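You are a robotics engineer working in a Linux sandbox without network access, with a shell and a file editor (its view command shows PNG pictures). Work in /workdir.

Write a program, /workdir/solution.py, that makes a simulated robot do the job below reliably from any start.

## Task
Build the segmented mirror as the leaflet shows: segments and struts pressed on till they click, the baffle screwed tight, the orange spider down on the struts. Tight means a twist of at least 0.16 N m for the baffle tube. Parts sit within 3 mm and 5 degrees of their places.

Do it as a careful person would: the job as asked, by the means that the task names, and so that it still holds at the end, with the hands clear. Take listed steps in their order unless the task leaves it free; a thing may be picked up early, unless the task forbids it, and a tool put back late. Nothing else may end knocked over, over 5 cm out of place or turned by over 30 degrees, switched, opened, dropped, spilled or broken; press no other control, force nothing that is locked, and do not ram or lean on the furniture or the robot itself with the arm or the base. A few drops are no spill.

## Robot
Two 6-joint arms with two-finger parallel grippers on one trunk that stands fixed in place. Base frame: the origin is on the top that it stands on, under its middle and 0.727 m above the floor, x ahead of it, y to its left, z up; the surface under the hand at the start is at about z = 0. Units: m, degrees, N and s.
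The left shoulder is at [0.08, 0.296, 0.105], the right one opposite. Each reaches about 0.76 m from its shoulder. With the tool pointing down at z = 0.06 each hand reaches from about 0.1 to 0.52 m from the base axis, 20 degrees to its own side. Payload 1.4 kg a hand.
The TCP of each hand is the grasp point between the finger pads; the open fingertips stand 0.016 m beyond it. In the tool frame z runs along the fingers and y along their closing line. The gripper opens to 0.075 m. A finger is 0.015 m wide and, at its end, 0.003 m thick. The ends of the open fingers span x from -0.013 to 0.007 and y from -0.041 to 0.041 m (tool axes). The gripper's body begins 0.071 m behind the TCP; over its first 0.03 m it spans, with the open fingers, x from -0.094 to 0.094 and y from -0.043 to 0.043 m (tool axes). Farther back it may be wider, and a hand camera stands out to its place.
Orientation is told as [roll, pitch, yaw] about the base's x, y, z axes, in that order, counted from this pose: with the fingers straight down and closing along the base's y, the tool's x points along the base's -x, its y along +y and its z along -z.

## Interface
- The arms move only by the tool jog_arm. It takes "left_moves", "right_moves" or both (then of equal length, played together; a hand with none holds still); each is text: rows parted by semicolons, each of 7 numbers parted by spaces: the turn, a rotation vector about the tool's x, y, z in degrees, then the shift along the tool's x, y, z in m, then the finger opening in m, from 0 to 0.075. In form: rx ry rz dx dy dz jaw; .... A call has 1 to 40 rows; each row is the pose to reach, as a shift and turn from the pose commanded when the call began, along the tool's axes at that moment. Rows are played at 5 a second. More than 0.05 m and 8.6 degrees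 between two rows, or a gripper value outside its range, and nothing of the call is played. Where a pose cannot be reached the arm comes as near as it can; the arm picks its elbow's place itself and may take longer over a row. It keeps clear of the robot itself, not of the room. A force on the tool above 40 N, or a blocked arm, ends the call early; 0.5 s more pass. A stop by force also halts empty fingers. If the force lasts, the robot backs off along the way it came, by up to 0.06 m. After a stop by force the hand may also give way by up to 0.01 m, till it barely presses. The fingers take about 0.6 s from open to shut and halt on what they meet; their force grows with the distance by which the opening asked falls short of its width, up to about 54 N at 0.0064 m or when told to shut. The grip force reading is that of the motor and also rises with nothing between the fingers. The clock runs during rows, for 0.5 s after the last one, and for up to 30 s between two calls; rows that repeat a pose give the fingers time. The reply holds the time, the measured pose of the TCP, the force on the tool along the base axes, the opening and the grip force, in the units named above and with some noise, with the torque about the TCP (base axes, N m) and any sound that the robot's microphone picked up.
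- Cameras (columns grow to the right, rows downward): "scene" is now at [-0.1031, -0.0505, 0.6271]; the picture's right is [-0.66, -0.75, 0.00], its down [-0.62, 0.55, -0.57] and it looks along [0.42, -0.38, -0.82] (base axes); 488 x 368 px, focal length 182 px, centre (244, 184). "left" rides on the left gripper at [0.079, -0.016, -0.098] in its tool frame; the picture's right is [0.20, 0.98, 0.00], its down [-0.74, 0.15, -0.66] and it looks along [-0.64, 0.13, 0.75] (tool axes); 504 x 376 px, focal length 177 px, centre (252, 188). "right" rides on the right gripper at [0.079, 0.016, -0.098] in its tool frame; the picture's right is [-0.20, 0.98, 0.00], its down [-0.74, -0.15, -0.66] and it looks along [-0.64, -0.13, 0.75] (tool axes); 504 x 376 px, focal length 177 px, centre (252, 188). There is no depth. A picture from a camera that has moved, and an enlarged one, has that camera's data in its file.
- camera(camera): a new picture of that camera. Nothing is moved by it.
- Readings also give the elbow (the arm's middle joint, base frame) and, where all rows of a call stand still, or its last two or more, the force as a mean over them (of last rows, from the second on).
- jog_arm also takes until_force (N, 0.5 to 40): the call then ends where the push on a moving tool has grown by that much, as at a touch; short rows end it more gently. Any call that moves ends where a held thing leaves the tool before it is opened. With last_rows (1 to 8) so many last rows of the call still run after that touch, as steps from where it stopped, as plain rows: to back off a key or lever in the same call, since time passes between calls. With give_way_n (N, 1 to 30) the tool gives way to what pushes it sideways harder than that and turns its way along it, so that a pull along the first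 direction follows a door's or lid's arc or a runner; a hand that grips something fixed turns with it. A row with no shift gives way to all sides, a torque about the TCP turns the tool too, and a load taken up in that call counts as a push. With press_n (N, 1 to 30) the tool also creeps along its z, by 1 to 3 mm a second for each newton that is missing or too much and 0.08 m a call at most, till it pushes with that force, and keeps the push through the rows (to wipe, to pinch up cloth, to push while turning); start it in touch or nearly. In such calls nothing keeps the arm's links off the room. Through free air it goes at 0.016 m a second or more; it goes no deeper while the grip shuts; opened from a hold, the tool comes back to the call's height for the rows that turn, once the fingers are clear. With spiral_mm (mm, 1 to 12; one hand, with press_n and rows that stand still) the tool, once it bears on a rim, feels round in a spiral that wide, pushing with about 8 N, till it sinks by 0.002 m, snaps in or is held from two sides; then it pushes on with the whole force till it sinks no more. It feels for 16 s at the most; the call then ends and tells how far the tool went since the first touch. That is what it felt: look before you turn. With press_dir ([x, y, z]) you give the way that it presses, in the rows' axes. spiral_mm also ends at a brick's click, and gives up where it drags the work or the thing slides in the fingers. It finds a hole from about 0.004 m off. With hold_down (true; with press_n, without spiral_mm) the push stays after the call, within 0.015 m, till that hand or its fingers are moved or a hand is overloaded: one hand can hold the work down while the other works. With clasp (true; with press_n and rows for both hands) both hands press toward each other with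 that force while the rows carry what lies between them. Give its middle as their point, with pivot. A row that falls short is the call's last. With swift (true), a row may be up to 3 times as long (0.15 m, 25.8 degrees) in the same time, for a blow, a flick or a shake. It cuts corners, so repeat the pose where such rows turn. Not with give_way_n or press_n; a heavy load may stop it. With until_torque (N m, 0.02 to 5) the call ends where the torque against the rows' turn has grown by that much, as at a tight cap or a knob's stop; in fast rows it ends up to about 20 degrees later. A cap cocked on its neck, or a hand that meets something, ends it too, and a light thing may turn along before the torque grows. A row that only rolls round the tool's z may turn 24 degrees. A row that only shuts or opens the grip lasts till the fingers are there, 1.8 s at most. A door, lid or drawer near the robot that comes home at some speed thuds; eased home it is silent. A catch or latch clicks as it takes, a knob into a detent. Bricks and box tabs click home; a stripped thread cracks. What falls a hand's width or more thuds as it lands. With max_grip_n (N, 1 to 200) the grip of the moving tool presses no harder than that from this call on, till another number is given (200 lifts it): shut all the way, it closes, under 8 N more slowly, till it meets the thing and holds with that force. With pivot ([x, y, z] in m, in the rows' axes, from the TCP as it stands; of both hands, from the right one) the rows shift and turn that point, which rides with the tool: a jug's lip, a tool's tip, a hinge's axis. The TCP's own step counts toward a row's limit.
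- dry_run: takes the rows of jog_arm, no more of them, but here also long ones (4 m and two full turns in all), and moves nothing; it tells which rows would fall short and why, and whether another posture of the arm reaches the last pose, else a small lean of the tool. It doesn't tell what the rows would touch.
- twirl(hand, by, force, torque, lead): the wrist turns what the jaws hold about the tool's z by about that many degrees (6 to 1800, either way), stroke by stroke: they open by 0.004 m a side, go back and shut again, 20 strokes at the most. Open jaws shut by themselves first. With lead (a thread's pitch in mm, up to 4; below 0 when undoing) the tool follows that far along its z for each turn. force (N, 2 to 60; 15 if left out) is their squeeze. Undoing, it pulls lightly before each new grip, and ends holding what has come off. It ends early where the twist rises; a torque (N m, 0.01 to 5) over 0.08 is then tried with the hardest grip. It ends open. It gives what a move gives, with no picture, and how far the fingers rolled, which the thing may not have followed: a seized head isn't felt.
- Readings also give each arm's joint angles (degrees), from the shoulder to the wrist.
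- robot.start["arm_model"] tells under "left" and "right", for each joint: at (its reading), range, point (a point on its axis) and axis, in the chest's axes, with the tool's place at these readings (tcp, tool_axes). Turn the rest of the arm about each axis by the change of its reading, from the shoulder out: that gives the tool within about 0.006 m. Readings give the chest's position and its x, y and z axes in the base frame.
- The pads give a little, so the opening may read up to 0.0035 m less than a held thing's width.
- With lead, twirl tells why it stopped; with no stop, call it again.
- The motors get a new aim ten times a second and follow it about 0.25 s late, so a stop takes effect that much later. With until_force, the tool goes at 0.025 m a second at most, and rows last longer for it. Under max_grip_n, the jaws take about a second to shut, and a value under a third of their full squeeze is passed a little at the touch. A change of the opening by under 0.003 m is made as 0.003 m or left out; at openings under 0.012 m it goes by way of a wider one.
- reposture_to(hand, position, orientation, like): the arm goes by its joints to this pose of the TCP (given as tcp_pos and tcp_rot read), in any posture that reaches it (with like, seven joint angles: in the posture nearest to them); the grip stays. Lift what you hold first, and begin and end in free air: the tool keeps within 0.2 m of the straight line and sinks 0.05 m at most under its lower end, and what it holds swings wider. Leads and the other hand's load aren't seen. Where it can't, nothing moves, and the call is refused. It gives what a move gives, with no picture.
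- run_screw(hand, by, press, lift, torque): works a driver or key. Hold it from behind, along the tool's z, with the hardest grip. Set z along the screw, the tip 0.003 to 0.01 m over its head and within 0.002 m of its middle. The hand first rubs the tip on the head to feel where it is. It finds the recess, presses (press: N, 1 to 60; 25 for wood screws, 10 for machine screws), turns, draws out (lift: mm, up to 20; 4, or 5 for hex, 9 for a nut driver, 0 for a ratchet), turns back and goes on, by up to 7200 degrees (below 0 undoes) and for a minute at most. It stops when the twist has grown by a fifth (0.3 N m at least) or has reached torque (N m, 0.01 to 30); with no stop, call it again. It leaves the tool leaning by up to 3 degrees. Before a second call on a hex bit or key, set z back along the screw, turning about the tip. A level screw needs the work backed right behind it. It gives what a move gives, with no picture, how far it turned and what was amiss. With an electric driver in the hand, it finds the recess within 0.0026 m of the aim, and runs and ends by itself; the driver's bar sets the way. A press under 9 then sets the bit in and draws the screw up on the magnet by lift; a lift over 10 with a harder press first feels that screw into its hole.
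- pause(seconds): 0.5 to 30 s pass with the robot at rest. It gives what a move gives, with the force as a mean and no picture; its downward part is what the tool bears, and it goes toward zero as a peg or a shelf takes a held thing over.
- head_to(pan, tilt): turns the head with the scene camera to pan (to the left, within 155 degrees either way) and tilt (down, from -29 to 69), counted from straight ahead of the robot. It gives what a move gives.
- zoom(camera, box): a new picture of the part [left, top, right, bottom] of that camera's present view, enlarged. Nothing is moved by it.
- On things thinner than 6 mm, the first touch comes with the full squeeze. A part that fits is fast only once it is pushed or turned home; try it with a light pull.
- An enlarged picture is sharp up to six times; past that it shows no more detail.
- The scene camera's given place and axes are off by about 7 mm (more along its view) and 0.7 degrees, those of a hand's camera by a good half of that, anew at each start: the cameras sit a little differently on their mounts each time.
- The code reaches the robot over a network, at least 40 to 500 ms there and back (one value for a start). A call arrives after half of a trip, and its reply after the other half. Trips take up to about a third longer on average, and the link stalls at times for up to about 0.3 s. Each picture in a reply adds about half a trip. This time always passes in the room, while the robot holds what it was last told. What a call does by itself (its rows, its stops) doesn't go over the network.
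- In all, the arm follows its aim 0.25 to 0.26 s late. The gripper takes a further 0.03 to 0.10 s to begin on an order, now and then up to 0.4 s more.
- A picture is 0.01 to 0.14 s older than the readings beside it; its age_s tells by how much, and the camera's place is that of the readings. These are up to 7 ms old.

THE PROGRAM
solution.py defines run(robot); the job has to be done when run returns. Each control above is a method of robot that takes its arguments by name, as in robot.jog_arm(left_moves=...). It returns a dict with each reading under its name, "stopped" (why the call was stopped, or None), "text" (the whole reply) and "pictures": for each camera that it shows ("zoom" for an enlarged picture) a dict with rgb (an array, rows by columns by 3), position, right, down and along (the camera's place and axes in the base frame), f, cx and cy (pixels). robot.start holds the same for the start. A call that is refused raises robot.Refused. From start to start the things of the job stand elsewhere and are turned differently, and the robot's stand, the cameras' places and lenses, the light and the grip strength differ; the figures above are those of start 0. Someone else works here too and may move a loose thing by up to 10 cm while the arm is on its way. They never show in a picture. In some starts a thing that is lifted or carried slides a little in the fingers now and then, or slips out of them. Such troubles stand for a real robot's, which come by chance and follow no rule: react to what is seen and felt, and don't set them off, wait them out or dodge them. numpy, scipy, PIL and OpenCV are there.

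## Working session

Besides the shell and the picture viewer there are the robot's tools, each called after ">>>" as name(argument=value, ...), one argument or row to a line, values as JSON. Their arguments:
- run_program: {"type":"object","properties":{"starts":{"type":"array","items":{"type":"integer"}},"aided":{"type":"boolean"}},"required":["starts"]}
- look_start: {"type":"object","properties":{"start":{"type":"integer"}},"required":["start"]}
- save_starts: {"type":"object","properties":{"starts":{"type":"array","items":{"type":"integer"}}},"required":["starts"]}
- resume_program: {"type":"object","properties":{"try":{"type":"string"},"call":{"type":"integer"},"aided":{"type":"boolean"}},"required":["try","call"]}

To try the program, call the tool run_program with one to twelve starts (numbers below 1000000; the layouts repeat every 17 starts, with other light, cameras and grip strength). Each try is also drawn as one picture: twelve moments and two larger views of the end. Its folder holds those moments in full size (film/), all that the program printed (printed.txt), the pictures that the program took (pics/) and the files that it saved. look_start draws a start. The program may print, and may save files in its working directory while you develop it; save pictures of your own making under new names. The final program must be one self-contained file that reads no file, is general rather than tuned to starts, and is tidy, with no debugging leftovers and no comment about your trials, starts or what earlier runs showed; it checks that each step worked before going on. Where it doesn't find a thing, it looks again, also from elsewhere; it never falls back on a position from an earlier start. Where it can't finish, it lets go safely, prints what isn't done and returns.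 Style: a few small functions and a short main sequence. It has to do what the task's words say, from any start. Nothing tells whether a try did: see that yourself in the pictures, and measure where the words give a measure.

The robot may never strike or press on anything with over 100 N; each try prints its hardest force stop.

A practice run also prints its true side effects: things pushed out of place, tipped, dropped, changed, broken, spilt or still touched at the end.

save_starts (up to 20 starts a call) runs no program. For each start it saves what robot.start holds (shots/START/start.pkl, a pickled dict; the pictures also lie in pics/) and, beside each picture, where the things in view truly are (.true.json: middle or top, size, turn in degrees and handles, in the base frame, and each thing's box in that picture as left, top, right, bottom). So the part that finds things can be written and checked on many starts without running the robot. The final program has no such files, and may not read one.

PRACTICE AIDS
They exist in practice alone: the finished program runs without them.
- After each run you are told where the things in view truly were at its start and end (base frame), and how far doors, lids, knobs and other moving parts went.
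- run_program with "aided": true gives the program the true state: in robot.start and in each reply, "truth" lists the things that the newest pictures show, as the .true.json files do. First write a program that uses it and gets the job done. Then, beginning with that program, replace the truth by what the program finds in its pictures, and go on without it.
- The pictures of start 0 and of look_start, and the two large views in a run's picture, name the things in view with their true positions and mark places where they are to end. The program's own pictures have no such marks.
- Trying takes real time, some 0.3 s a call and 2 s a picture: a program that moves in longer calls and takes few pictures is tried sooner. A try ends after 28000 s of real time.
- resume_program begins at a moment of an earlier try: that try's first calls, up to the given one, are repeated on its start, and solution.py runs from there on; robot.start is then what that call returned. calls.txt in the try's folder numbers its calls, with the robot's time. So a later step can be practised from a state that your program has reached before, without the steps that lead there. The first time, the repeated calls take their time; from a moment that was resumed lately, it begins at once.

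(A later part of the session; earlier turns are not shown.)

View /workdir/tmp/m0.png

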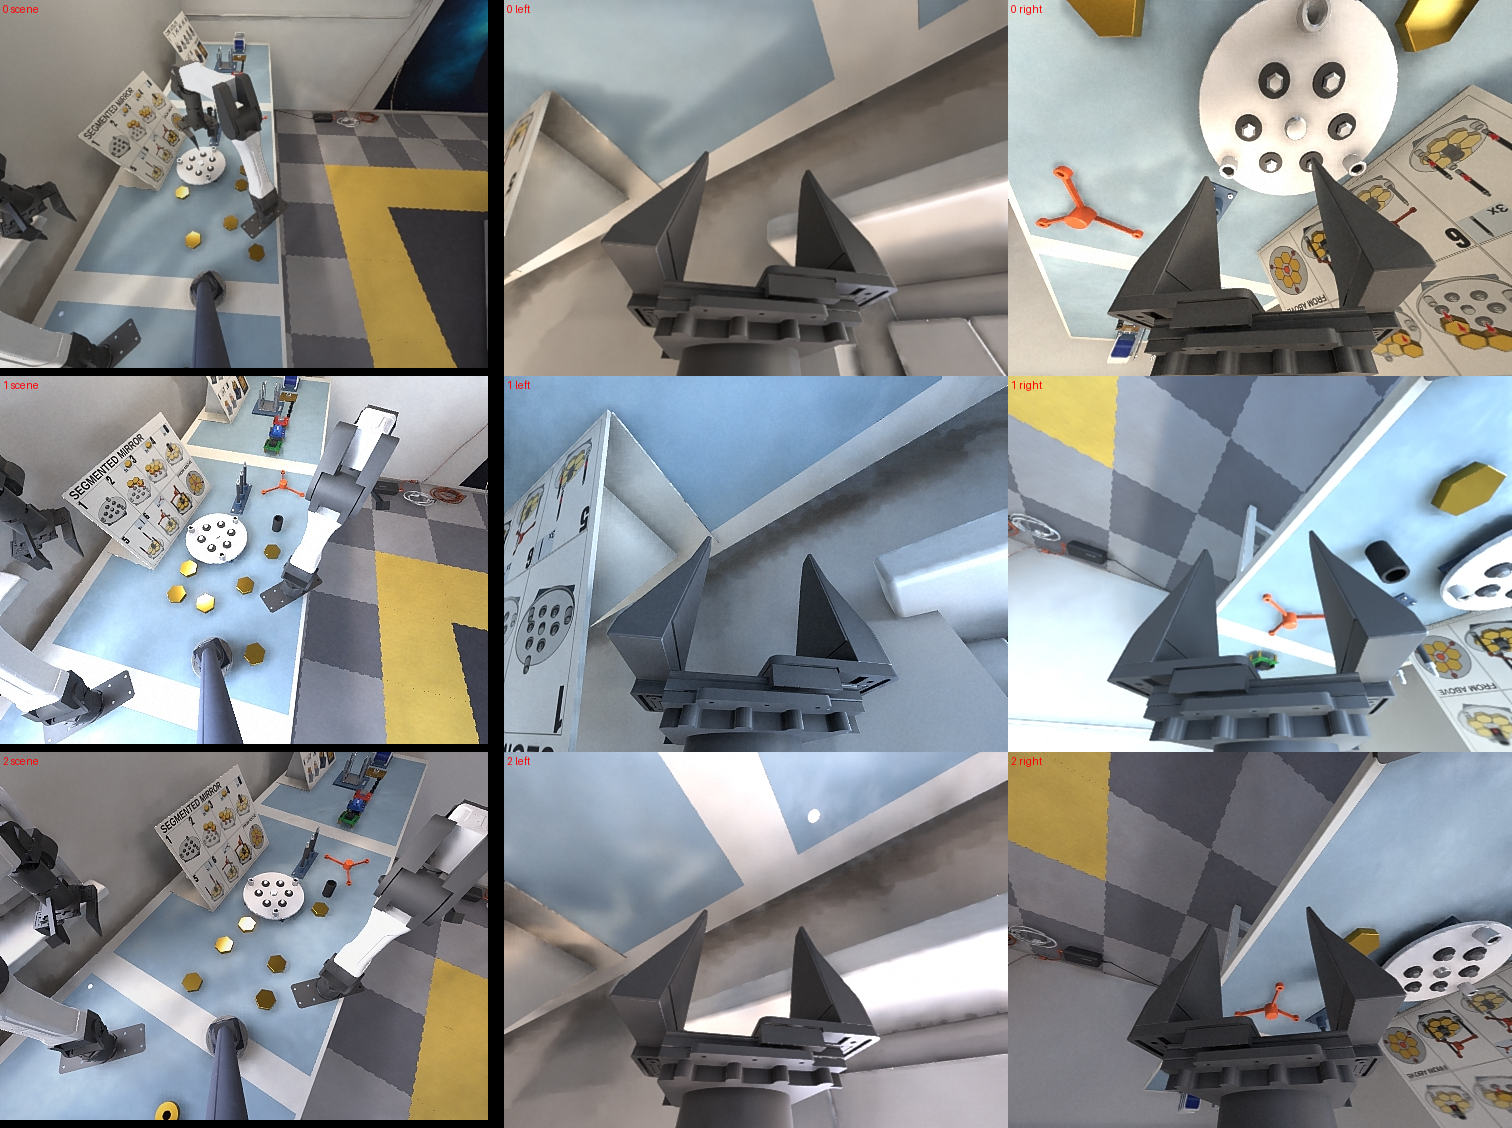

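View /workdir/tmp/m1.png

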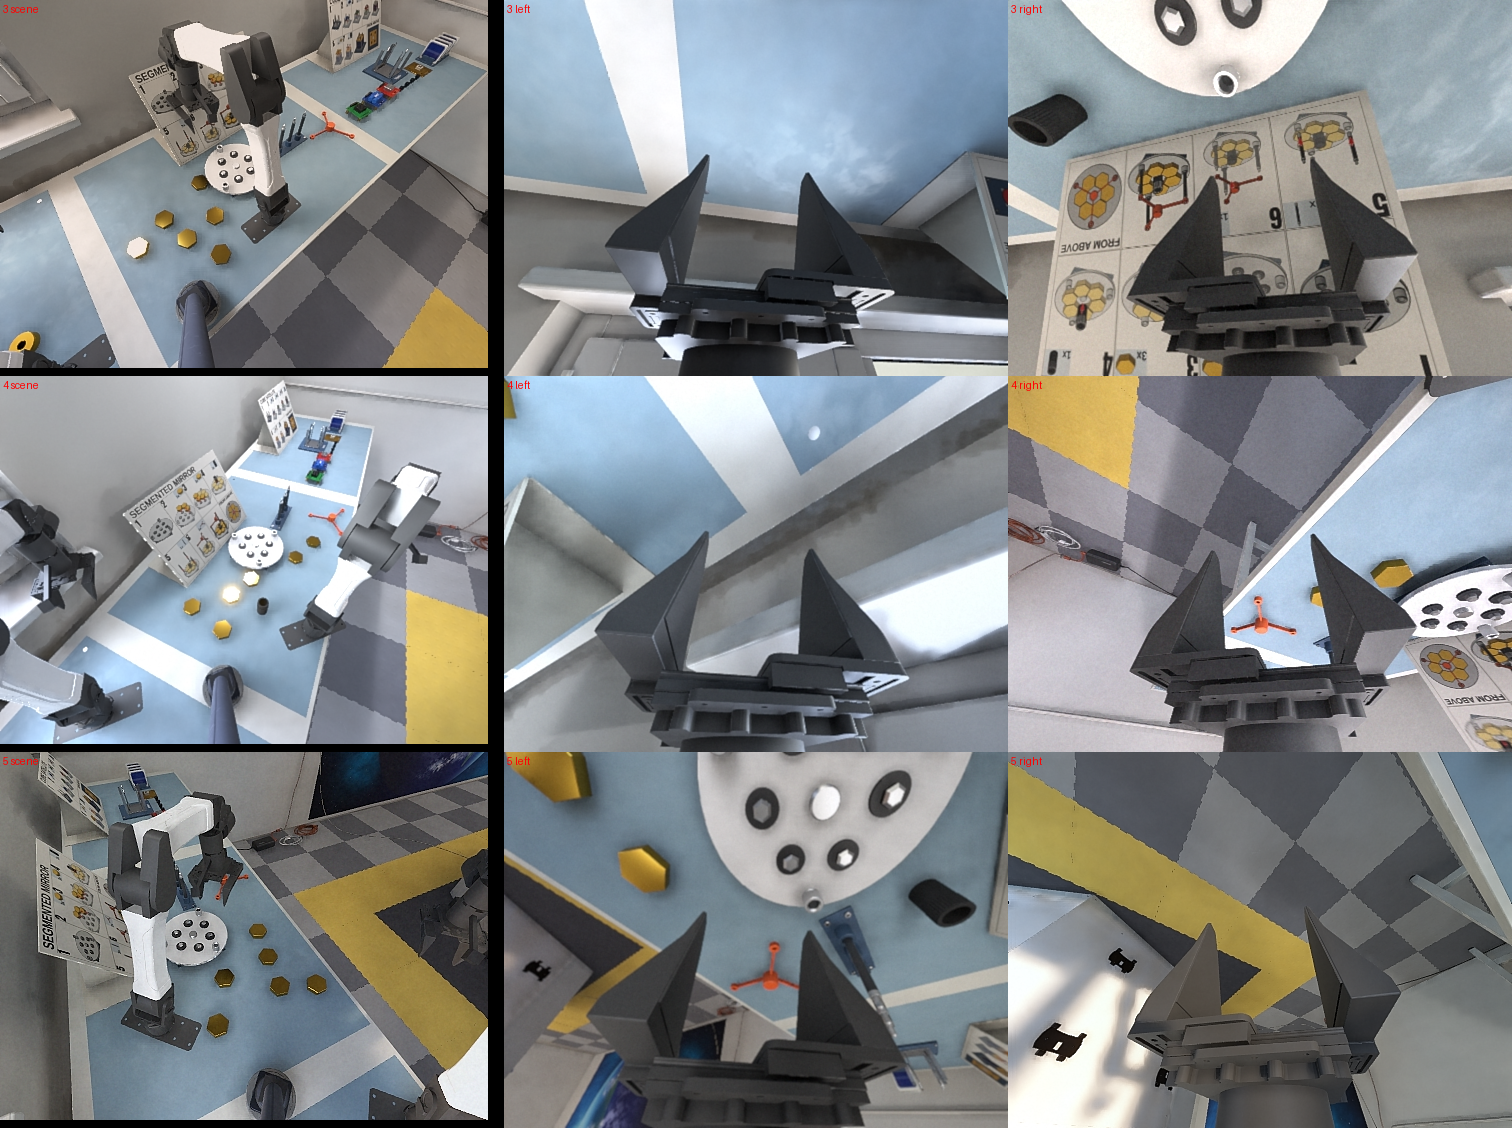

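View /workdir/tmp/m3.png

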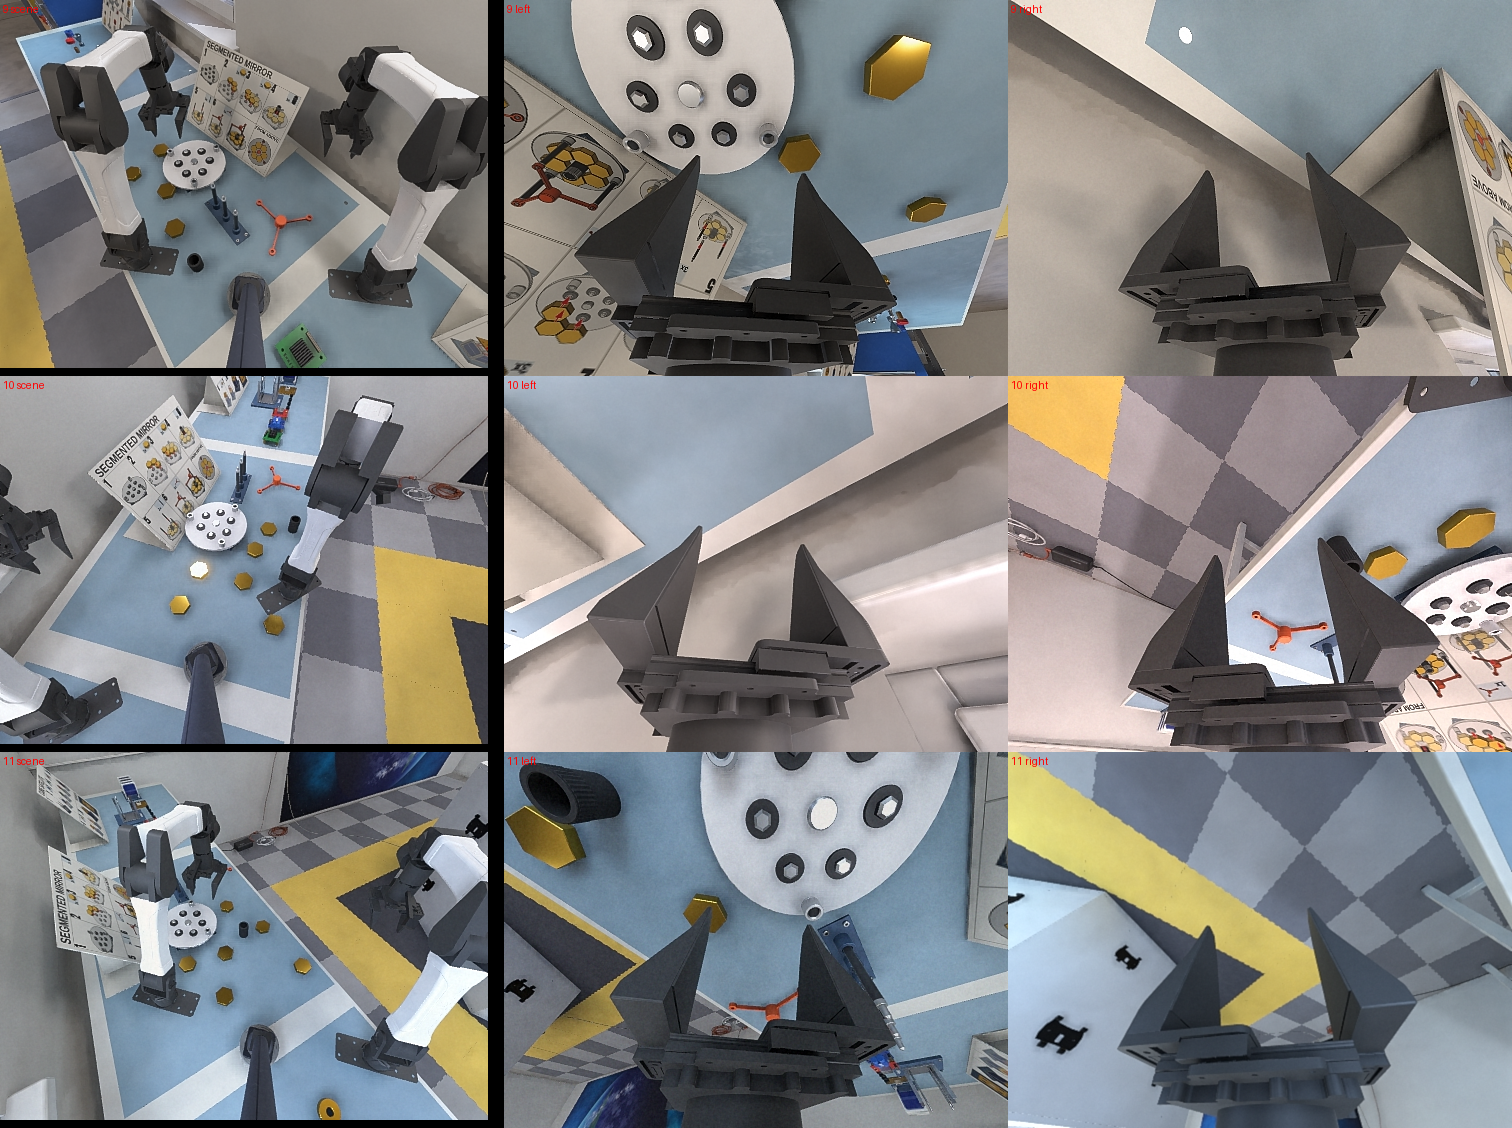

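```bash
cd /workdir; cat > solution.py <<'E'
import numpy as np
def run(robot):
    print(robot.start.get('truth'))
    for box in ([55,30,215,200],[60,40,140,120],[120,30,200,110],[90,120,170,200],[140,85,220,165],[175,125,255,195],[220,75,300,145],[160,180,230,240]):
        r=robot.zoom(camera='scene',box=box)
        print(r['text']); p=r['pictures']['zoom']; print({k:(v if k!='rgb' else v.shape) for k,v in p.items()})
    r=robot.jog_arm(left_moves='0 0 0 0 0 -0.03 0.075')
    print(r['text']); print(r.keys(), r['pictures'].keys())
    r=robot.dry_run(left_moves='0 0 0 0 0 -0.03 0.075; 0 0 0 -0.5 0 -0.03 0.075')
    print(r)
E
```

```text
(no output)
```

>>> run_program(
  starts=[1],
  aided=true,
)

```text
start 1: the program ran to its end; ended at 3 s after 10 calls; force stops 0; side effects: none; picture: runs/002_start1/film.png
truly, at the start (base frame, m): secondary mirror spider middle [0.429, -0.556, 0.014], turned 114.0 degrees; mirror segment middle [0.282, -0.052, 0.008], turned -124.0 degrees; mirror segment middle [0.219, 0.014, 0.008], turned -151.0 degrees; mirror segment middle [0.2, -0.321, 0.008], turned 29.0 degrees; mirror segment middle [0.149, -0.048, 0.008], turned 2.0 degrees; mirror segment middle [-0.042, -0.1, 0.008], turned -137.0 degrees; mirror segment middle [0.139, -0.179, 0.008], turned -74.0 degrees; baffle tube middle [0.279, -0.395, 0.028], turned 179.0 degrees; carbon strut middle [0.442, -0.329, 0.069], turned -45.0 degrees; carbon strut middle [0.477, -0.364, 0.069], turned -45.0 degrees; carbon strut middle [0.513, -0.4, 0.069], turned -45.0 degrees; leaflet middle [0.542, -0.062, 0.133], turned -53.0 degrees
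truly, at the end (base frame, m): secondary mirror spider middle [0.429, -0.556, 0.014], turned 114.0 degrees; mirror segment middle [0.282, -0.052, 0.008], turned -124.0 degrees; mirror segment middle [0.219, 0.014, 0.008], turned -151.0 degrees; mirror segment middle [0.2, -0.321, 0.008], turned 29.0 degrees; mirror segment middle [0.149, -0.048, 0.008], turned 2.0 degrees; mirror segment middle [-0.042, -0.1, 0.008], turned -137.0 degrees; mirror segment middle [0.139, -0.179, 0.008], turned -74.0 degrees; baffle tube middle [0.279, -0.395, 0.028], turned 179.0 degrees; carbon strut middle [0.442, -0.329, 0.069], turned -45.0 degrees; carbon strut middle [0.477, -0.364, 0.069], turned -45.0 degrees; carbon strut middle [0.513, -0.4, 0.069], turned -45.0 degrees; leaflet middle [0.542, -0.062, 0.133], turned -53.0 degrees
', 'left hand out of reach, approached as far as the arm can', 'right_tcp_pos', 'right_tcp_rot', 'right_contact_force', 'right_ft_torque', 'right_gripper_width', 'right_finger_force', 'right_joint angles', 'right_elbow', "left joints allow a turn about the tool's z of", 'chest position', 'chest axes', 'head pan, tilt', 'truth', 'pictures']) dict_keys([])
{'stopped': None, 'text': 'left hand would fall short: row 1, 2 (row 1: joint 4 at its end (1 is at the shoulder); short by 0.029 m and 0.0 degrees; no clear posture reaches the last pose from here)', 'left hand would fall short': 'row 1, 2 (row 1: joint 4 at its end (1 is at the shoulder); short by 0.029 m and 0.0 degrees; no clear posture reaches the last pose from here)', 'truth': [{'name': 'secondary mirror spider', 'centre': [0.429, -0.556, 0.014], 'size': [0.173, 0.153, 0.028], 'yaw': 114.0, 'tilt': 0, 'foot_top_z': [0.0, 0.028]}, {'name': 'mirror segment', 'centre': [0.282, -0.052, 0.008], 'size':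 [0.05, 0.058, 0.016], 'yaw': -124.0, 'tilt': 0, 'foot_top_z': [0.0, 0.016]}, {'name': 'mirror segment', 'centre': [0.219, 0.014, 0.008], 'size': [0.05, 0.058, 0.016], 'yaw': -151.0, 'tilt': 0, 'foot_top_z': [0.0, 0.016]}, {'name': 'mirror segment', 'centre': [0.2, -0.321, 0.008], 'size': [0.05, 0.058, 0.016], 'yaw': 29.0, 'tilt': 0, 'foot_top_z': [0.0, 0.016]}, {'name': 'mirror segment', 'centre': [0.149, -0.048, 0.008], 'size': [0.05, 0.058, 0.016], 'yaw': 2.0, 'tilt': 0, 'foot_top_z': [0.0, 0.016]}, {'name': 'mirror segment', 'centre': [-0.042, -0.1, 0.008], 'size': [0.05, 0.058, 0.016], 'yaw': -137.0, 'tilt': 0, 'foot_top_z': [0.0, 0.016]}, {'name': 'mirror segment', 'centre': [0.139, -0.179, 0.008], 'size': [0.05, 0.058, 0.016], 'yaw': -74.0, 'tilt': 0, 'foot_top_z': [0.0, 0.016]}, {'name': 'baffle tube', 'centre': [0.279, -0.395, 0.028], 'size': [0.034, 0.034, 0.056], 'yaw': 179.0, 'tilt': 0, 'foot_top_z': [0.0, 0.056]}, {'name': 'carbon strut', 'centre': [0.442, -0.329, 0.069], 'size': [0.012, 0.012, 0.128], 'yaw': -45.0, 'tilt': 0, 'foot_top_z': [0.005, 0.133]}, {'name': 'carbon strut', 'centre': [0.477, -0.364, 0.069], 'size': [0.012, 0.012, 0.128], 'yaw': -45.0, 'tilt': 0, 'foot_top_z': [0.005, 0.133]}, {'name': 'carbon strut', 'centre': [0.513, -0.4, 0.069], 'size': [0.012, 0.012, 0.128], 'yaw': -45.0, 'tilt': 0, 'foot_top_z': [0.005, 0.133]}, {'name': 'leaflet', 'centre': [0.542, -0.062, 0.133], 'size': [0.42, 0.193, 0.265], 'yaw': -53.0, 'tilt': 0, 'foot_top_z': [0.0, 0.265]}], 'pictures': {}}
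```

```bash
cd /workdir; ls -R runs | head -60; cut -c1-400 runs/002_start1/printed.txt | grep -v "^left_\|^right_" | head -80; cat runs/002_start1/calls.txt
```

```text
runs:
002_start1

runs/002_start1:
calls.txt
film
film.png
pics
printed.txt
solution.py

runs/002_start1/film:
00_0s.png
01_0s.png
02_0s.png
03_0s.png
04_0s.png
05_0s.png
06_3s.png
07_3s.png
08_3s.png
09_3s.png
10_3s.png
11_3s.png

runs/002_start1/pics:
000_left.json
000_left.png
000_right.json
000_right.png
000_scene.json
000_scene.png
001_zoom.json
001_zoom.png
002_zoom.json
002_zoom.png
003_zoom.json
003_zoom.png
004_zoom.json
004_zoom.png
005_zoom.json
005_zoom.png
006_zoom.json
006_zoom.png
007_zoom.json
007_zoom.png
008_zoom.json
008_zoom.png
[{'name': 'secondary mirror spider', 'centre': [0.429, -0.556, 0.014], 'size': [0.173, 0.153, 0.028], 'yaw': 114.0, 'tilt': 0, 'foot_top_z': [0.0, 0.028]}, {'name': 'mirror segment', 'centre': [0.282, -0.052, 0.008], 'size': [0.05, 0.058, 0.016], 'yaw': -124.0, 'tilt': 0, 'foot_top_z': [0.0, 0.016]}, {'name': 'mirror segment', 'centre': [0.219, 0.014, 0.008], 'size': [0.05, 0.058, 0.016], 'yaw': -
2.16 times; it has an f, cx and cy of its own
{'position': array([-0.0982, -0.0359,  0.6222]), 'right': array([-0.5023, -0.8647,  0.    ]), 'down': array([-0.7442,  0.4323, -0.5092]), 'along': array([ 0.4403, -0.2558, -0.8606]), 'f': 474.4, 'cx': 480.0, 'cy': 333.4, 'age_s': 0.024, 'rgb': (368, 488, 3)}
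4.60 times; it has an f, cx and cy of its own
{'position': array([-0.0982, -0.0359,  0.6222]), 'right': array([-0.5023, -0.8647,  0.    ]), 'down': array([-0.7442,  0.4323, -0.5092]), 'along': array([ 0.4403, -0.2558, -0.8606]), 'f': 1008.1, 'cx': 906.4, 'cy': 662.4, 'age_s': 0.027, 'rgb': (368, 488, 3)}
4.60 times; it has an f, cx and cy of its own
{'position': array([-0.0982, -0.0359,  0.6222]), 'right': array([-0.5023, -0.8647,  0.    ]), 'down': array([-0.7442,  0.4323, -0.5092]), 'along': array([ 0.4403, -0.2558, -0.8606]), 'f': 1008.1, 'cx': 630.4, 'cy': 708.4, 'age_s': 0.04, 'rgb': (368, 488, 3)}
4.60 times; it has an f, cx and cy of its own
{'position': array([-0.0982, -0.0359,  0.6222]), 'right': array([-0.5023, -0.8647,  0.    ]), 'down': array([-0.7442,  0.4323, -0.5092]), 'along': array([ 0.4403, -0.2558, -0.8606]), 'f': 1008.1, 'cx': 768.4, 'cy': 294.4, 'age_s': 0.044, 'rgb': (368, 488, 3)}
4.60 times; it has an f, cx and cy of its own
{'position': array([-0.0982, -0.0359,  0.6222]), 'right': array([-0.5023, -0.8647,  0.    ]), 'down': array([-0.7442,  0.4323, -0.5092]), 'along': array([ 0.4403, -0.2558, -0.8606]), 'f': 1008.1, 'cx': 538.4, 'cy': 455.4, 'age_s': 0.057, 'rgb': (368, 488, 3)}
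5.26 times; it has an f, cx and cy of its own
{'position': array([-0.0982, -0.0359,  0.6222]), 'right': array([-0.5023, -0.8647,  0.    ]), 'down': array([-0.7442,  0.4323, -0.5092]), 'along': array([ 0.4403, -0.2558, -0.8606]), 'f': 1152.1, 'cx': 396.5, 'cy': 310.2, 'age_s': 0.027, 'rgb': (368, 488, 3)}
5.26 times; it has an f, cx and cy of its own
{'position': array([-0.0982, -0.0359,  0.6222]), 'right': array([-0.5023, -0.8647,  0.    ]), 'down': array([-0.7442,  0.4323, -0.5092]), 'along': array([ 0.4403, -0.2558, -0.8606]), 'f': 1152.1, 'cx': 159.9, 'cy': 573.0, 'age_s': 0.04, 'rgb': (368, 488, 3)}
6.13 times; it has an f, cx and cy of its own
{'position': array([-0.0982, -0.0359,  0.6222]), 'right': array([-0.5023, -0.8647,  0.    ]), 'down': array([-0.7442,  0.4323, -0.5092]), 'along': array([ 0.4403, -0.2558, -0.8606]), 'f': 1344.2, 'cx': 544.5, 'cy': 24.5, 'age_s': 0.043, 'rgb': (368, 488, 3)}
clock: 3.0
left hand out of reach, approached as far as the arm can: row 1 (row 1: joint 4 at its end (1 is at the shoulder); short by 0.025 m and 0.0 degrees)
left joints allow a turn about the tool's z of: [130.0, -110.0]
chest position: [-0.0001, 0.0001, 0.1049]
chest axes: [[1.0, 0.0, 0.0], [0.0, 1.0, 0.0], [0.0, 0.0, 1.0]]
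head pan, tilt: [-30.2, 59.4]
dict_keys(['stopped', 'text', 'clock', 'left_tcp_pos', 'left_tcp_rot', 'left_contact_force', 'left_ft_torque', 'left_gripper_width', 'left_finger_force', 'left_joint angles', 'left_elbow', 'left hand out of reach, approached as far as the arm can', 'right_tcp_pos', 'right_tcp_rot', 'right_contact_force', 'right_ft_torque', 'right_gripper_width', 'right_finger_force', 'right_joint angles', 'right_e
{'stopped': None, 'text': 'left hand would fall short: row 1, 2 (row 1: joint 4 at its end (1 is at the shoulder); short by 0.029 m and 0.0 degrees; no clear posture reaches the last pose from here)', 'left hand would fall short': 'row 1, 2 (row 1: joint 4 at its end (1 is at the shoulder); short by 0.029 m and 0.0 degrees; no clear posture reaches the last pose from here)', 'truth': [{'name': 'se
1 0.1 s zoom
2 0.4 s zoom
3 0.7 s zoom
4 0.9 s zoom
5 1.2 s zoom
6 1.5 s zoom
7 1.8 s zoom
8 2.0 s zoom
9 3.0 s jog_arm
10 3.2 s dry_run
```

View /workdir/runs/002_start1/film.png

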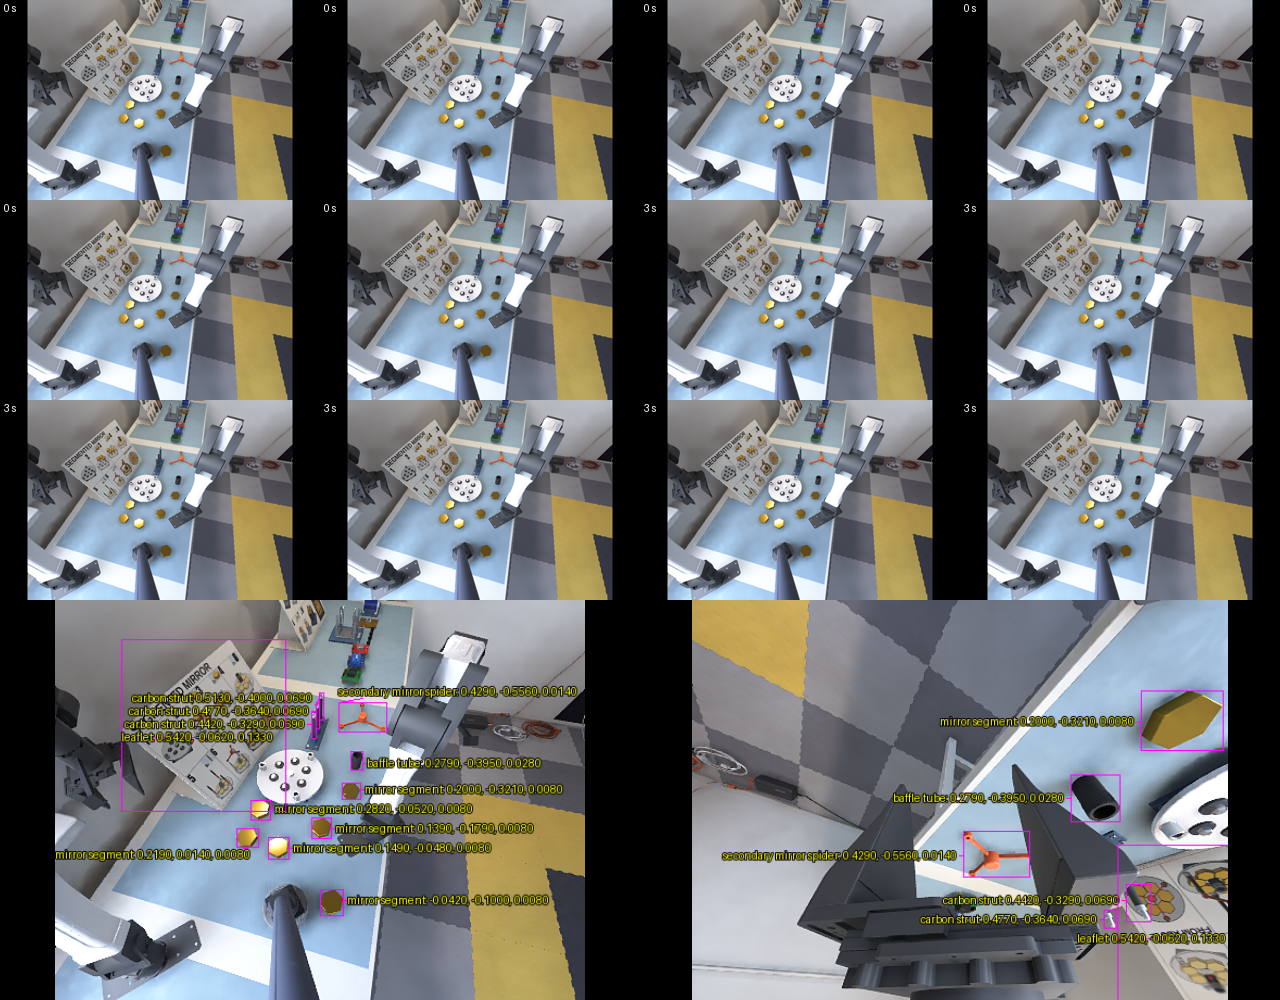

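```bash
cd /workdir; cat > tmp/grid.py <<'E'
import sys, glob
from PIL import Image, ImageDraw
out=sys.argv[1]; cols=int(sys.argv[2]); sc=float(sys.argv[3]); fs=sys.argv[4:]
ims=[Image.open(f).convert('RGB') for f in fs]
w=int(max(i.width for i in ims)*sc); h=int(max(i.height for i in ims)*sc)
rows=(len(ims)+cols-1)//cols
W=Image.new('RGB',(w*cols,h*rows))
for k,(i,f) in enumerate(zip(ims,fs)):
    i=i.resize((int(i.width*sc),int(i.height*sc)),Image.LANCZOS); ImageDraw.Draw(i).text((3,3),'/'.join(f.split('/')[-3:]).replace('/pics',''),fill=(255,0,0))
    W.paste(i,((k%cols)*w,(k//cols)*h))
W.save(out)
E
python3 tmp/grid.py tmp/a.png 2 1.5 runs/002_start1/pics/00[2-5]_zoom.png; python3 tmp/grid.py tmp/b.png 2 1.5 runs/002_start1/pics/00[1678]_zoom.png
```

```text
(no output)
```

View /workdir/tmp/a.png

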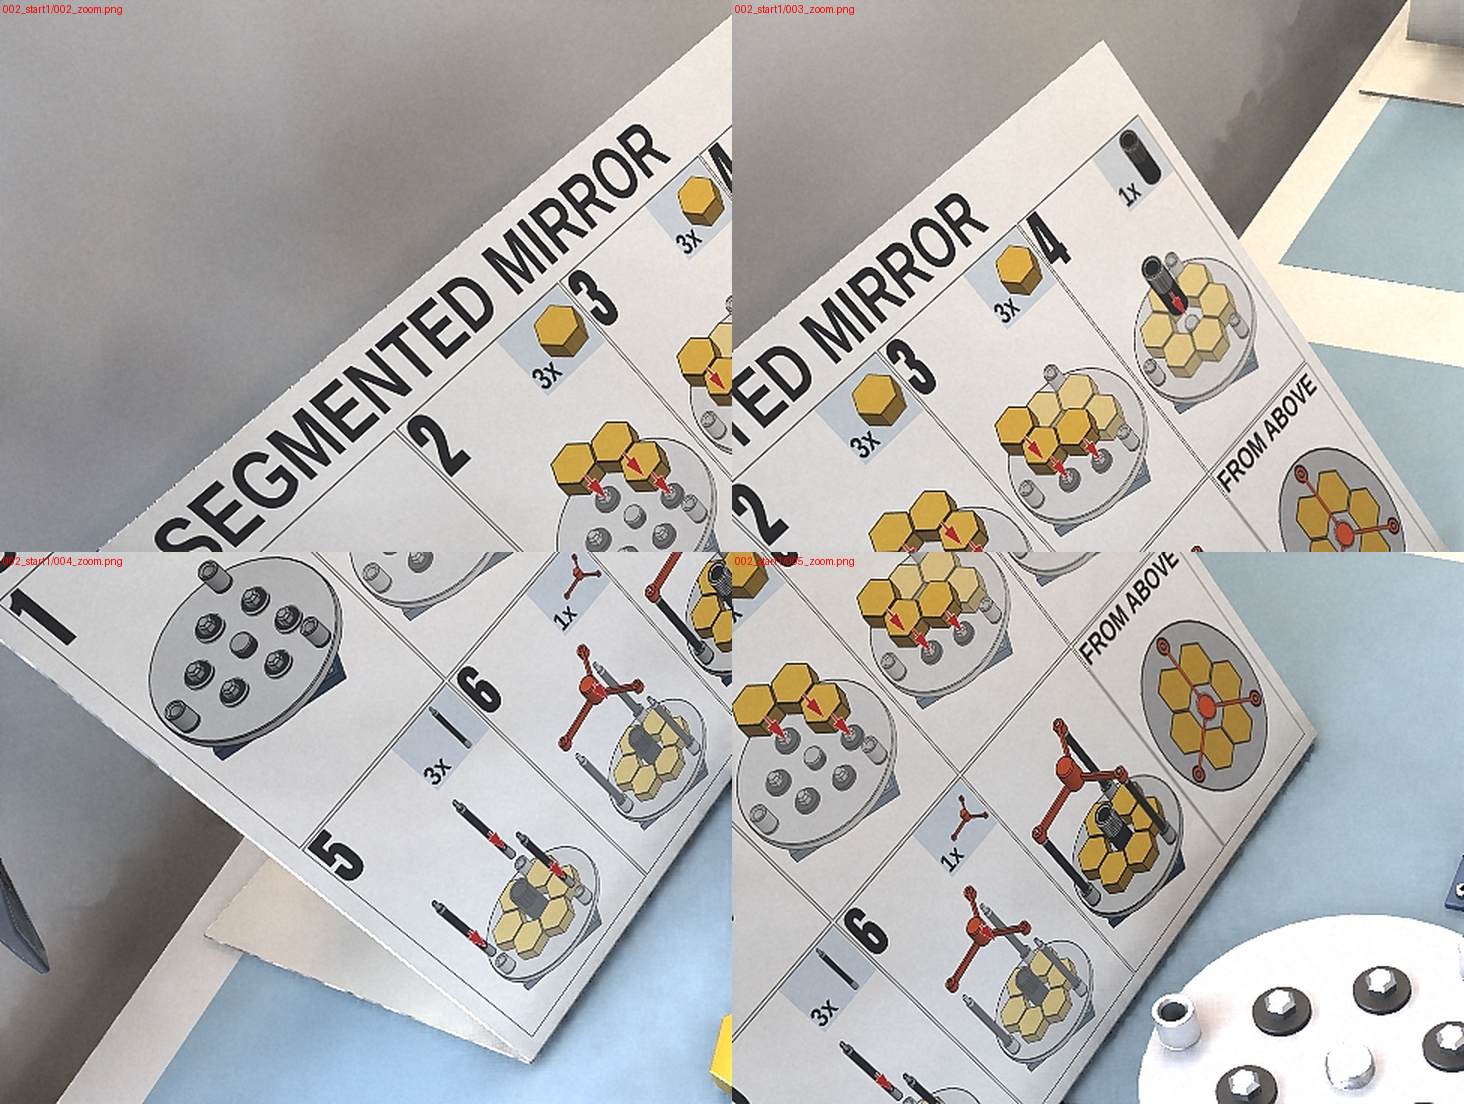

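View /workdir/tmp/b.png

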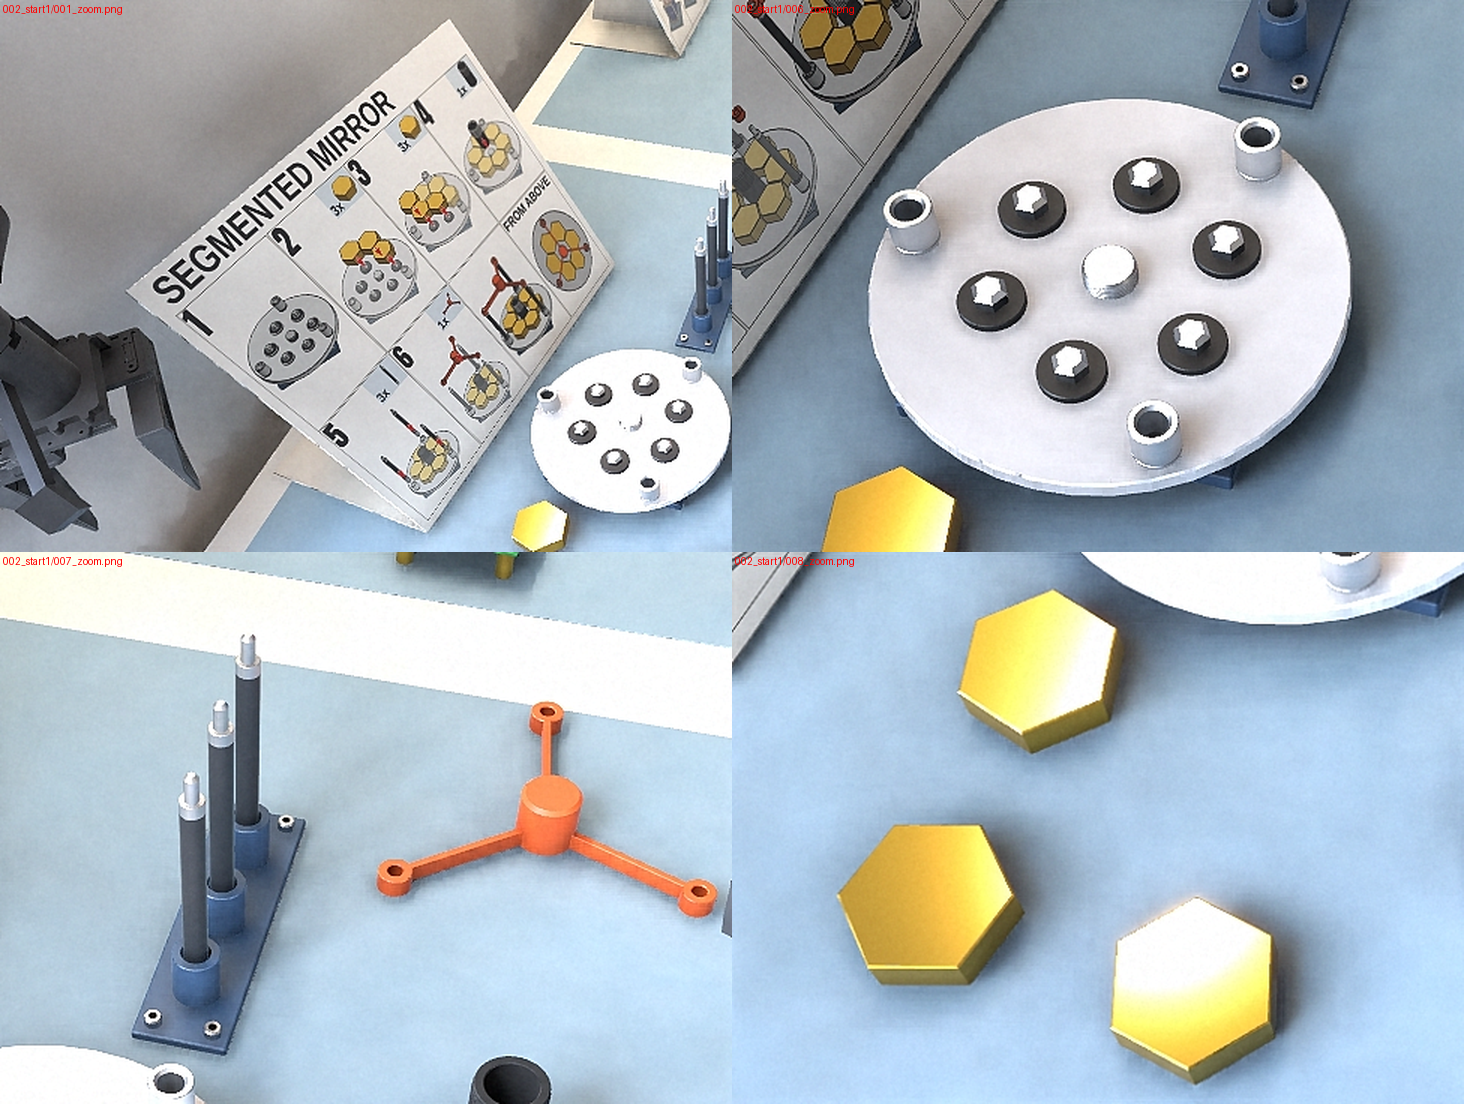

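```bash
cd /workdir; mkdir -p dev; cat > dev/kin.py <<'E'
import numpy as np
from scipy.spatial.transform import Rotation as Rot
DOWN=np.diag([-1.,1,-1])
def rot(v): return Rot.from_rotvec(v).as_matrix()
def pose(R,p):
    T=np.eye(4); T[:3,:3]=R; T[:3,3]=p; return T
def rpy2R(r): return Rot.from_euler('xyz',r,degrees=True).as_matrix()@DOWN
def R2rpy(R): return Rot.from_matrix(R@DOWN).as_euler('xyz',degrees=True)
J=[0,1,3,4,5,6]
class Kin:
    def __init__(s,start,side):
        m=start['arm_model'][side]; c=np.array(start['chest position'])
        s.at=np.radians(m['at'])[J]; s.lim=np.radians(m['range'])[J]
        s.pt=np.array(m['point'])[J]+c; s.ax=np.array(m['axis'])[J]; s.ax/=np.linalg.norm(s.ax,axis=1)[:,None]
        s.T0=pose(Rot.from_matrix(np.array(m['tool_axes']).T).as_matrix(),np.array(m['tcp'])+c)
    def fk(s,q,full=False):
        T=np.eye(4); P=[];A=[]
        for i in range(6):
            P.append(T[:3,:3]@s.pt[i]+T[:3,3]); A.append(T[:3,:3]@s.ax[i])
            R=rot(s.ax[i]*(q[i]-s.at[i])); T=T@pose(R,s.pt[i]-R@s.pt[i])
        T=T@s.T0
        if full: return T,np.array(P),np.array(A)
        return T
    def ik(s,T,q=None,n=60):
        q=s.at.copy() if q is None else q.copy()
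        for _ in range(n):
            C,P,A=s.fk(q,True)
            e=np.r_[T[:3,3]-C[:3,3],0.2*Rot.from_matrix(T[:3,:3]@C[:3,:3].T).as_rotvec()]
            if np.linalg.norm(e)<1e-5: break
            Jm=np.r_[np.cross(A,C[:3,3]-P).T,0.2*A.T]
            d=np.linalg.solve(Jm.T@Jm+1e-5*np.eye(6),Jm.T@e); d*=min(1,0.4/np.abs(d).max())
            q=np.clip(q+d,s.lim[:,0],s.lim[:,1])
        return q,np.linalg.norm(e)
E
cat > tmp/reach.py <<'E'
import sys; sys.path.insert(0,'dev')
from kin import *
import pickle
d=pickle.load(open('shots/0/start.pkl','rb'))
k=Kin(d,'right')
print(k.pt,k.ax,k.T0)
for tilt,yaw in [(0,0),(0,90),(20,0),(35,0),(50,0),(70,0),(90,0)]:
    print('tilt',tilt,'yaw',yaw)
    for z in [0.02,0.06,0.1,0.13,0.16,0.19,0.22,0.26]:
        ok=[]
        for r in np.arange(0.06,0.78,0.02):
            R=rot([0,-np.radians(tilt),0])@rot([0,0,np.radians(yaw)])@DOWN
            q,e=k.ik(pose(R,[0.06+r,-0.3,z]),n=40)
            if e<1e-3: ok.append(r)
        print('  z',z, (round(min(ok),2),round(max(ok),2)) if ok else None,end=';')
    print()
# plate location by back-projection of dark pads
import cv2
for s in range(17):
    d=pickle.load(open(f'shots/{s}/start.pkl','rb'))
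    print(s,d['left_joint angles'],d['right_joint angles'])
E
python3 tmp/reach.py
```

```text
[[ 0.0599 -0.3001  0.0641]
 [ 0.0799 -0.3     0.105 ]
 [ 0.1911 -0.2996  0.3445]
 [ 0.4419 -0.2988  0.3715]
 [ 0.4817 -0.2987  0.2977]
 [ 0.4424 -0.2986  0.2622]] [[ 0.          0.          1.        ]
 [-0.00339998  0.99999422  0.        ]
 [-0.00339998  0.99999422  0.        ]
 [-0.00339998  0.99999422  0.        ]
 [-0.99998318 -0.00339994 -0.00469992]
 [ 0.0046999   0.0044999  -0.99997883]] [[-0.9999786   0.00453928  0.0047102   0.399     ]
 [ 0.00456043  0.99997952  0.00448928 -0.2979    ]
 [-0.00468973  0.00451067 -0.99997883  0.131     ]
 [ 0.          0.          0.          1.        ]]
tilt 0 yaw 0
  z 0.02 (np.float64(0.06), np.float64(0.46));  z 0.06 (np.float64(0.06), np.float64(0.44));  z 0.1 (np.float64(0.06), np.float64(0.4));  z 0.13 (np.float64(0.08), np.float64(0.36));  z 0.16 (np.float64(0.12), np.float64(0.32));  z 0.19 None;  z 0.22 None;  z 0.26 None;
tilt 0 yaw 90
  z 0.02 (np.float64(0.06), np.float64(0.5));  z 0.06 (np.float64(0.06), np.float64(0.48));  z 0.1 (np.float64(0.08), np.float64(0.44));  z 0.13 (np.float64(0.12), np.float64(0.42));  z 0.16 (np.float64(0.16), np.float64(0.36));  z 0.19 None;  z 0.22 None;  z 0.26 None;
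tilt 20 yaw 0
  z 0.02 (np.float64(0.06), np.float64(0.54));  z 0.06 (np.float64(0.06), np.float64(0.52));  z 0.1 (np.float64(0.06), np.float64(0.52));  z 0.13 (np.float64(0.06), np.float64(0.5));  z 0.16 (np.float64(0.08), np.float64(0.48));  z 0.19 (np.float64(0.1), np.float64(0.44));  z 0.22 (np.float64(0.14), np.float64(0.4));  z 0.26 (np.float64(0.26), np.float64(0.3));
tilt 35 yaw 0
  z 0.02 (np.float64(0.08), np.float64(0.62));  z 0.06 (np.float64(0.06), np.float64(0.6));  z 0.1 (np.float64(0.06), np.float64(0.58));  z 0.13 (np.float64(0.06), np.float64(0.56));  z 0.16 (np.float64(0.06), np.float64(0.54));  z 0.19 (np.float64(0.08), np.float64(0.52));  z 0.22 (np.float64(0.08), np.float64(0.5));  z 0.26 (np.float64(0.12), np.float64(0.46));
tilt 50 yaw 0
  z 0.02 (np.float64(0.16), np.float64(0.68));  z 0.06 (np.float64(0.14), np.float64(0.66));  z 0.1 (np.float64(0.1), np.float64(0.64));  z 0.13 (np.float64(0.06), np.float64(0.64));  z 0.16 (np.float64(0.06), np.float64(0.62));  z 0.19 (np.float64(0.06), np.float64(0.6));  z 0.22 (np.float64(0.06), np.float64(0.58));  z 0.26 (np.float64(0.06), np.float64(0.56));
tilt 70 yaw 0
  z 0.02 (np.float64(0.32), np.float64(0.74));  z 0.06 (np.float64(0.28), np.float64(0.74));  z 0.1 (np.float64(0.2), np.float64(0.72));  z 0.13 (np.float64(0.18), np.float64(0.72));  z 0.16 (np.float64(0.16), np.float64(0.7));  z 0.19 (np.float64(0.12), np.float64(0.7));  z 0.22 (np.float64(0.08), np.float64(0.68));  z 0.26 (np.float64(0.06), np.float64(0.66));
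tilt 90 yaw 0
  z 0.02 (np.float64(0.5), np.float64(0.76));  z 0.06 (np.float64(0.44), np.float64(0.76));  z 0.1 (np.float64(0.34), np.float64(0.76));  z 0.13 (np.float64(0.32), np.float64(0.76));  z 0.16 (np.float64(0.24), np.float64(0.76));  z 0.19 (np.float64(0.22), np.float64(0.76));  z 0.22 (np.float64(0.2), np.float64(0.74));  z 0.26 (np.float64(0.18), np.float64(0.72));
0 [12.2, 24.9, 0.0, 69.9, 85.4, 89.7, 11.8] [0.2, 24.9, 0.0, 72.7, 82.1, 89.7, 0.5]
1 [12.1, 25.1, 0.0, 68.5, 86.6, 89.7, 11.8] [-59.0, 1.3, 0.0, 101.8, 76.6, 90.6, -58.7]
2 [0.3, 4.0, 0.0, 97.6, 78.3, 89.6, 0.6] [-59.0, 1.2, 0.0, 102.0, 76.7, 90.5, -58.7]
3 [0.3, 25.1, 0.0, 70.9, 84.0, 89.7, 0.5] [0.2, 25.3, 0.0, 72.6, 82.7, 89.7, 0.5]
4 [0.3, 4.1, 0.0, 97.8, 77.8, 89.8, 0.6] [-59.0, 1.2, 0.0, 102.2, 76.5, 90.3, -58.6]
5 [0.3, 24.8, 0.0, 72.5, 82.7, 89.7, 0.6] [0.3, 24.9, 0.0, 72.7, 82.0, 89.8, 0.6]
6 [12.2, 24.8, 0.0, 70.0, 85.1, 89.7, 11.8] [-59.0, 1.2, 0.0, 102.0, 76.7, 90.4, -58.8]
7 [11.5, 3.7, 0.0, 99.2, 76.8, 89.6, 11.2] [-58.9, 1.2, 0.0, 102.1, 76.5, 90.6, -58.6]
8 [12.1, 24.5, 0.0, 73.7, 81.5, 89.7, 11.9] [-59.0, 1.2, 0.0, 102.1, 76.9, 90.6, -58.9]
9 [0.3, 25.1, 0.0, 71.4, 83.5, 89.7, 0.6] [12.1, 24.5, 0.0, 73.3, 82.1, 89.8, 12.0]
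10 [12.1, 24.5, 0.0, 73.0, 82.2, 89.5, 11.7] [-58.9, 1.2, 0.0, 101.9, 76.6, 90.5, -58.7]
11 [0.3, 24.6, 0.0, 76.0, 78.9, 89.7, 0.4] [0.2, 24.8, 0.0, 72.9, 81.9, 89.7, 0.5]
12 [11.4, 3.7, 0.0, 99.4, 76.8, 89.6, 11.1] [-59.0, 1.2, 0.0, 102.1, 76.7, 90.4, -58.8]
13 [0.2, 24.6, 0.0, 76.5, 78.4, 89.7, 0.4] [0.2, 24.8, 0.0, 72.8, 82.5, 89.8, 0.6]
14 [12.1, 24.8, 0.0, 71.1, 83.8, 89.7, 11.8] [-59.0, 0.9, 0.0, 102.7, 76.0, 90.5, -58.4]
15 [11.4, 3.7, 0.0, 99.2, 76.9, 89.8, 11.2] [-59.0, 1.2, 0.0, 102.0, 76.8, 90.4, -58.8]
16 [11.5, 3.8, 0.0, 99.1, 76.9, 89.8, 11.2] [-59.0, 1.3, 0.0, 102.0, 76.6, 90.4, -58.8]
```

```bash
cd /workdir; cat > tmp/top.py <<'E'
import pickle, numpy as np, cv2
tiles=[]
for s in range(17):
    d=pickle.load(open(f'shots/{s}/start.pkl','rb')); p=d['pictures']['scene']
    res=0.004
    xs=np.arange(0.9,-0.2,-res); ys=np.arange(0.8,-0.85,-res)
    X,Y=np.meshgrid(xs,ys,indexing='ij'); P=np.stack([X,Y,0*X+0.01],-1)-p['position']
    z=P@p['along']; u=p['f']*(P@p['right'])/z+p['cx']-0.5; v=p['f']*(P@p['down'])/z+p['cy']-0.5
    im=cv2.remap(p['rgb'],u.astype('f4'),v.astype('f4'),cv2.INTER_LINEAR)
    for y in (0.3,-0.3):
        c=(int((0.8-y)/res),int((0.9-0.06)/res))
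        for r in (0.2,0.35,0.5): cv2.circle(im,c,int(r/res),(255,0,0),1)
    cv2.putText(im,str(s),(5,20),0,0.7,(255,255,0),2)
    tiles.append(im)
tiles+= [0*tiles[0]]*3
W=np.vstack([np.hstack(tiles[i*4:i*4+4]) for i in range(5)])
cv2.imwrite('tmp/a.png',W[...,::-1])
E
python3 tmp/top.py
```

```text
(no output)
```

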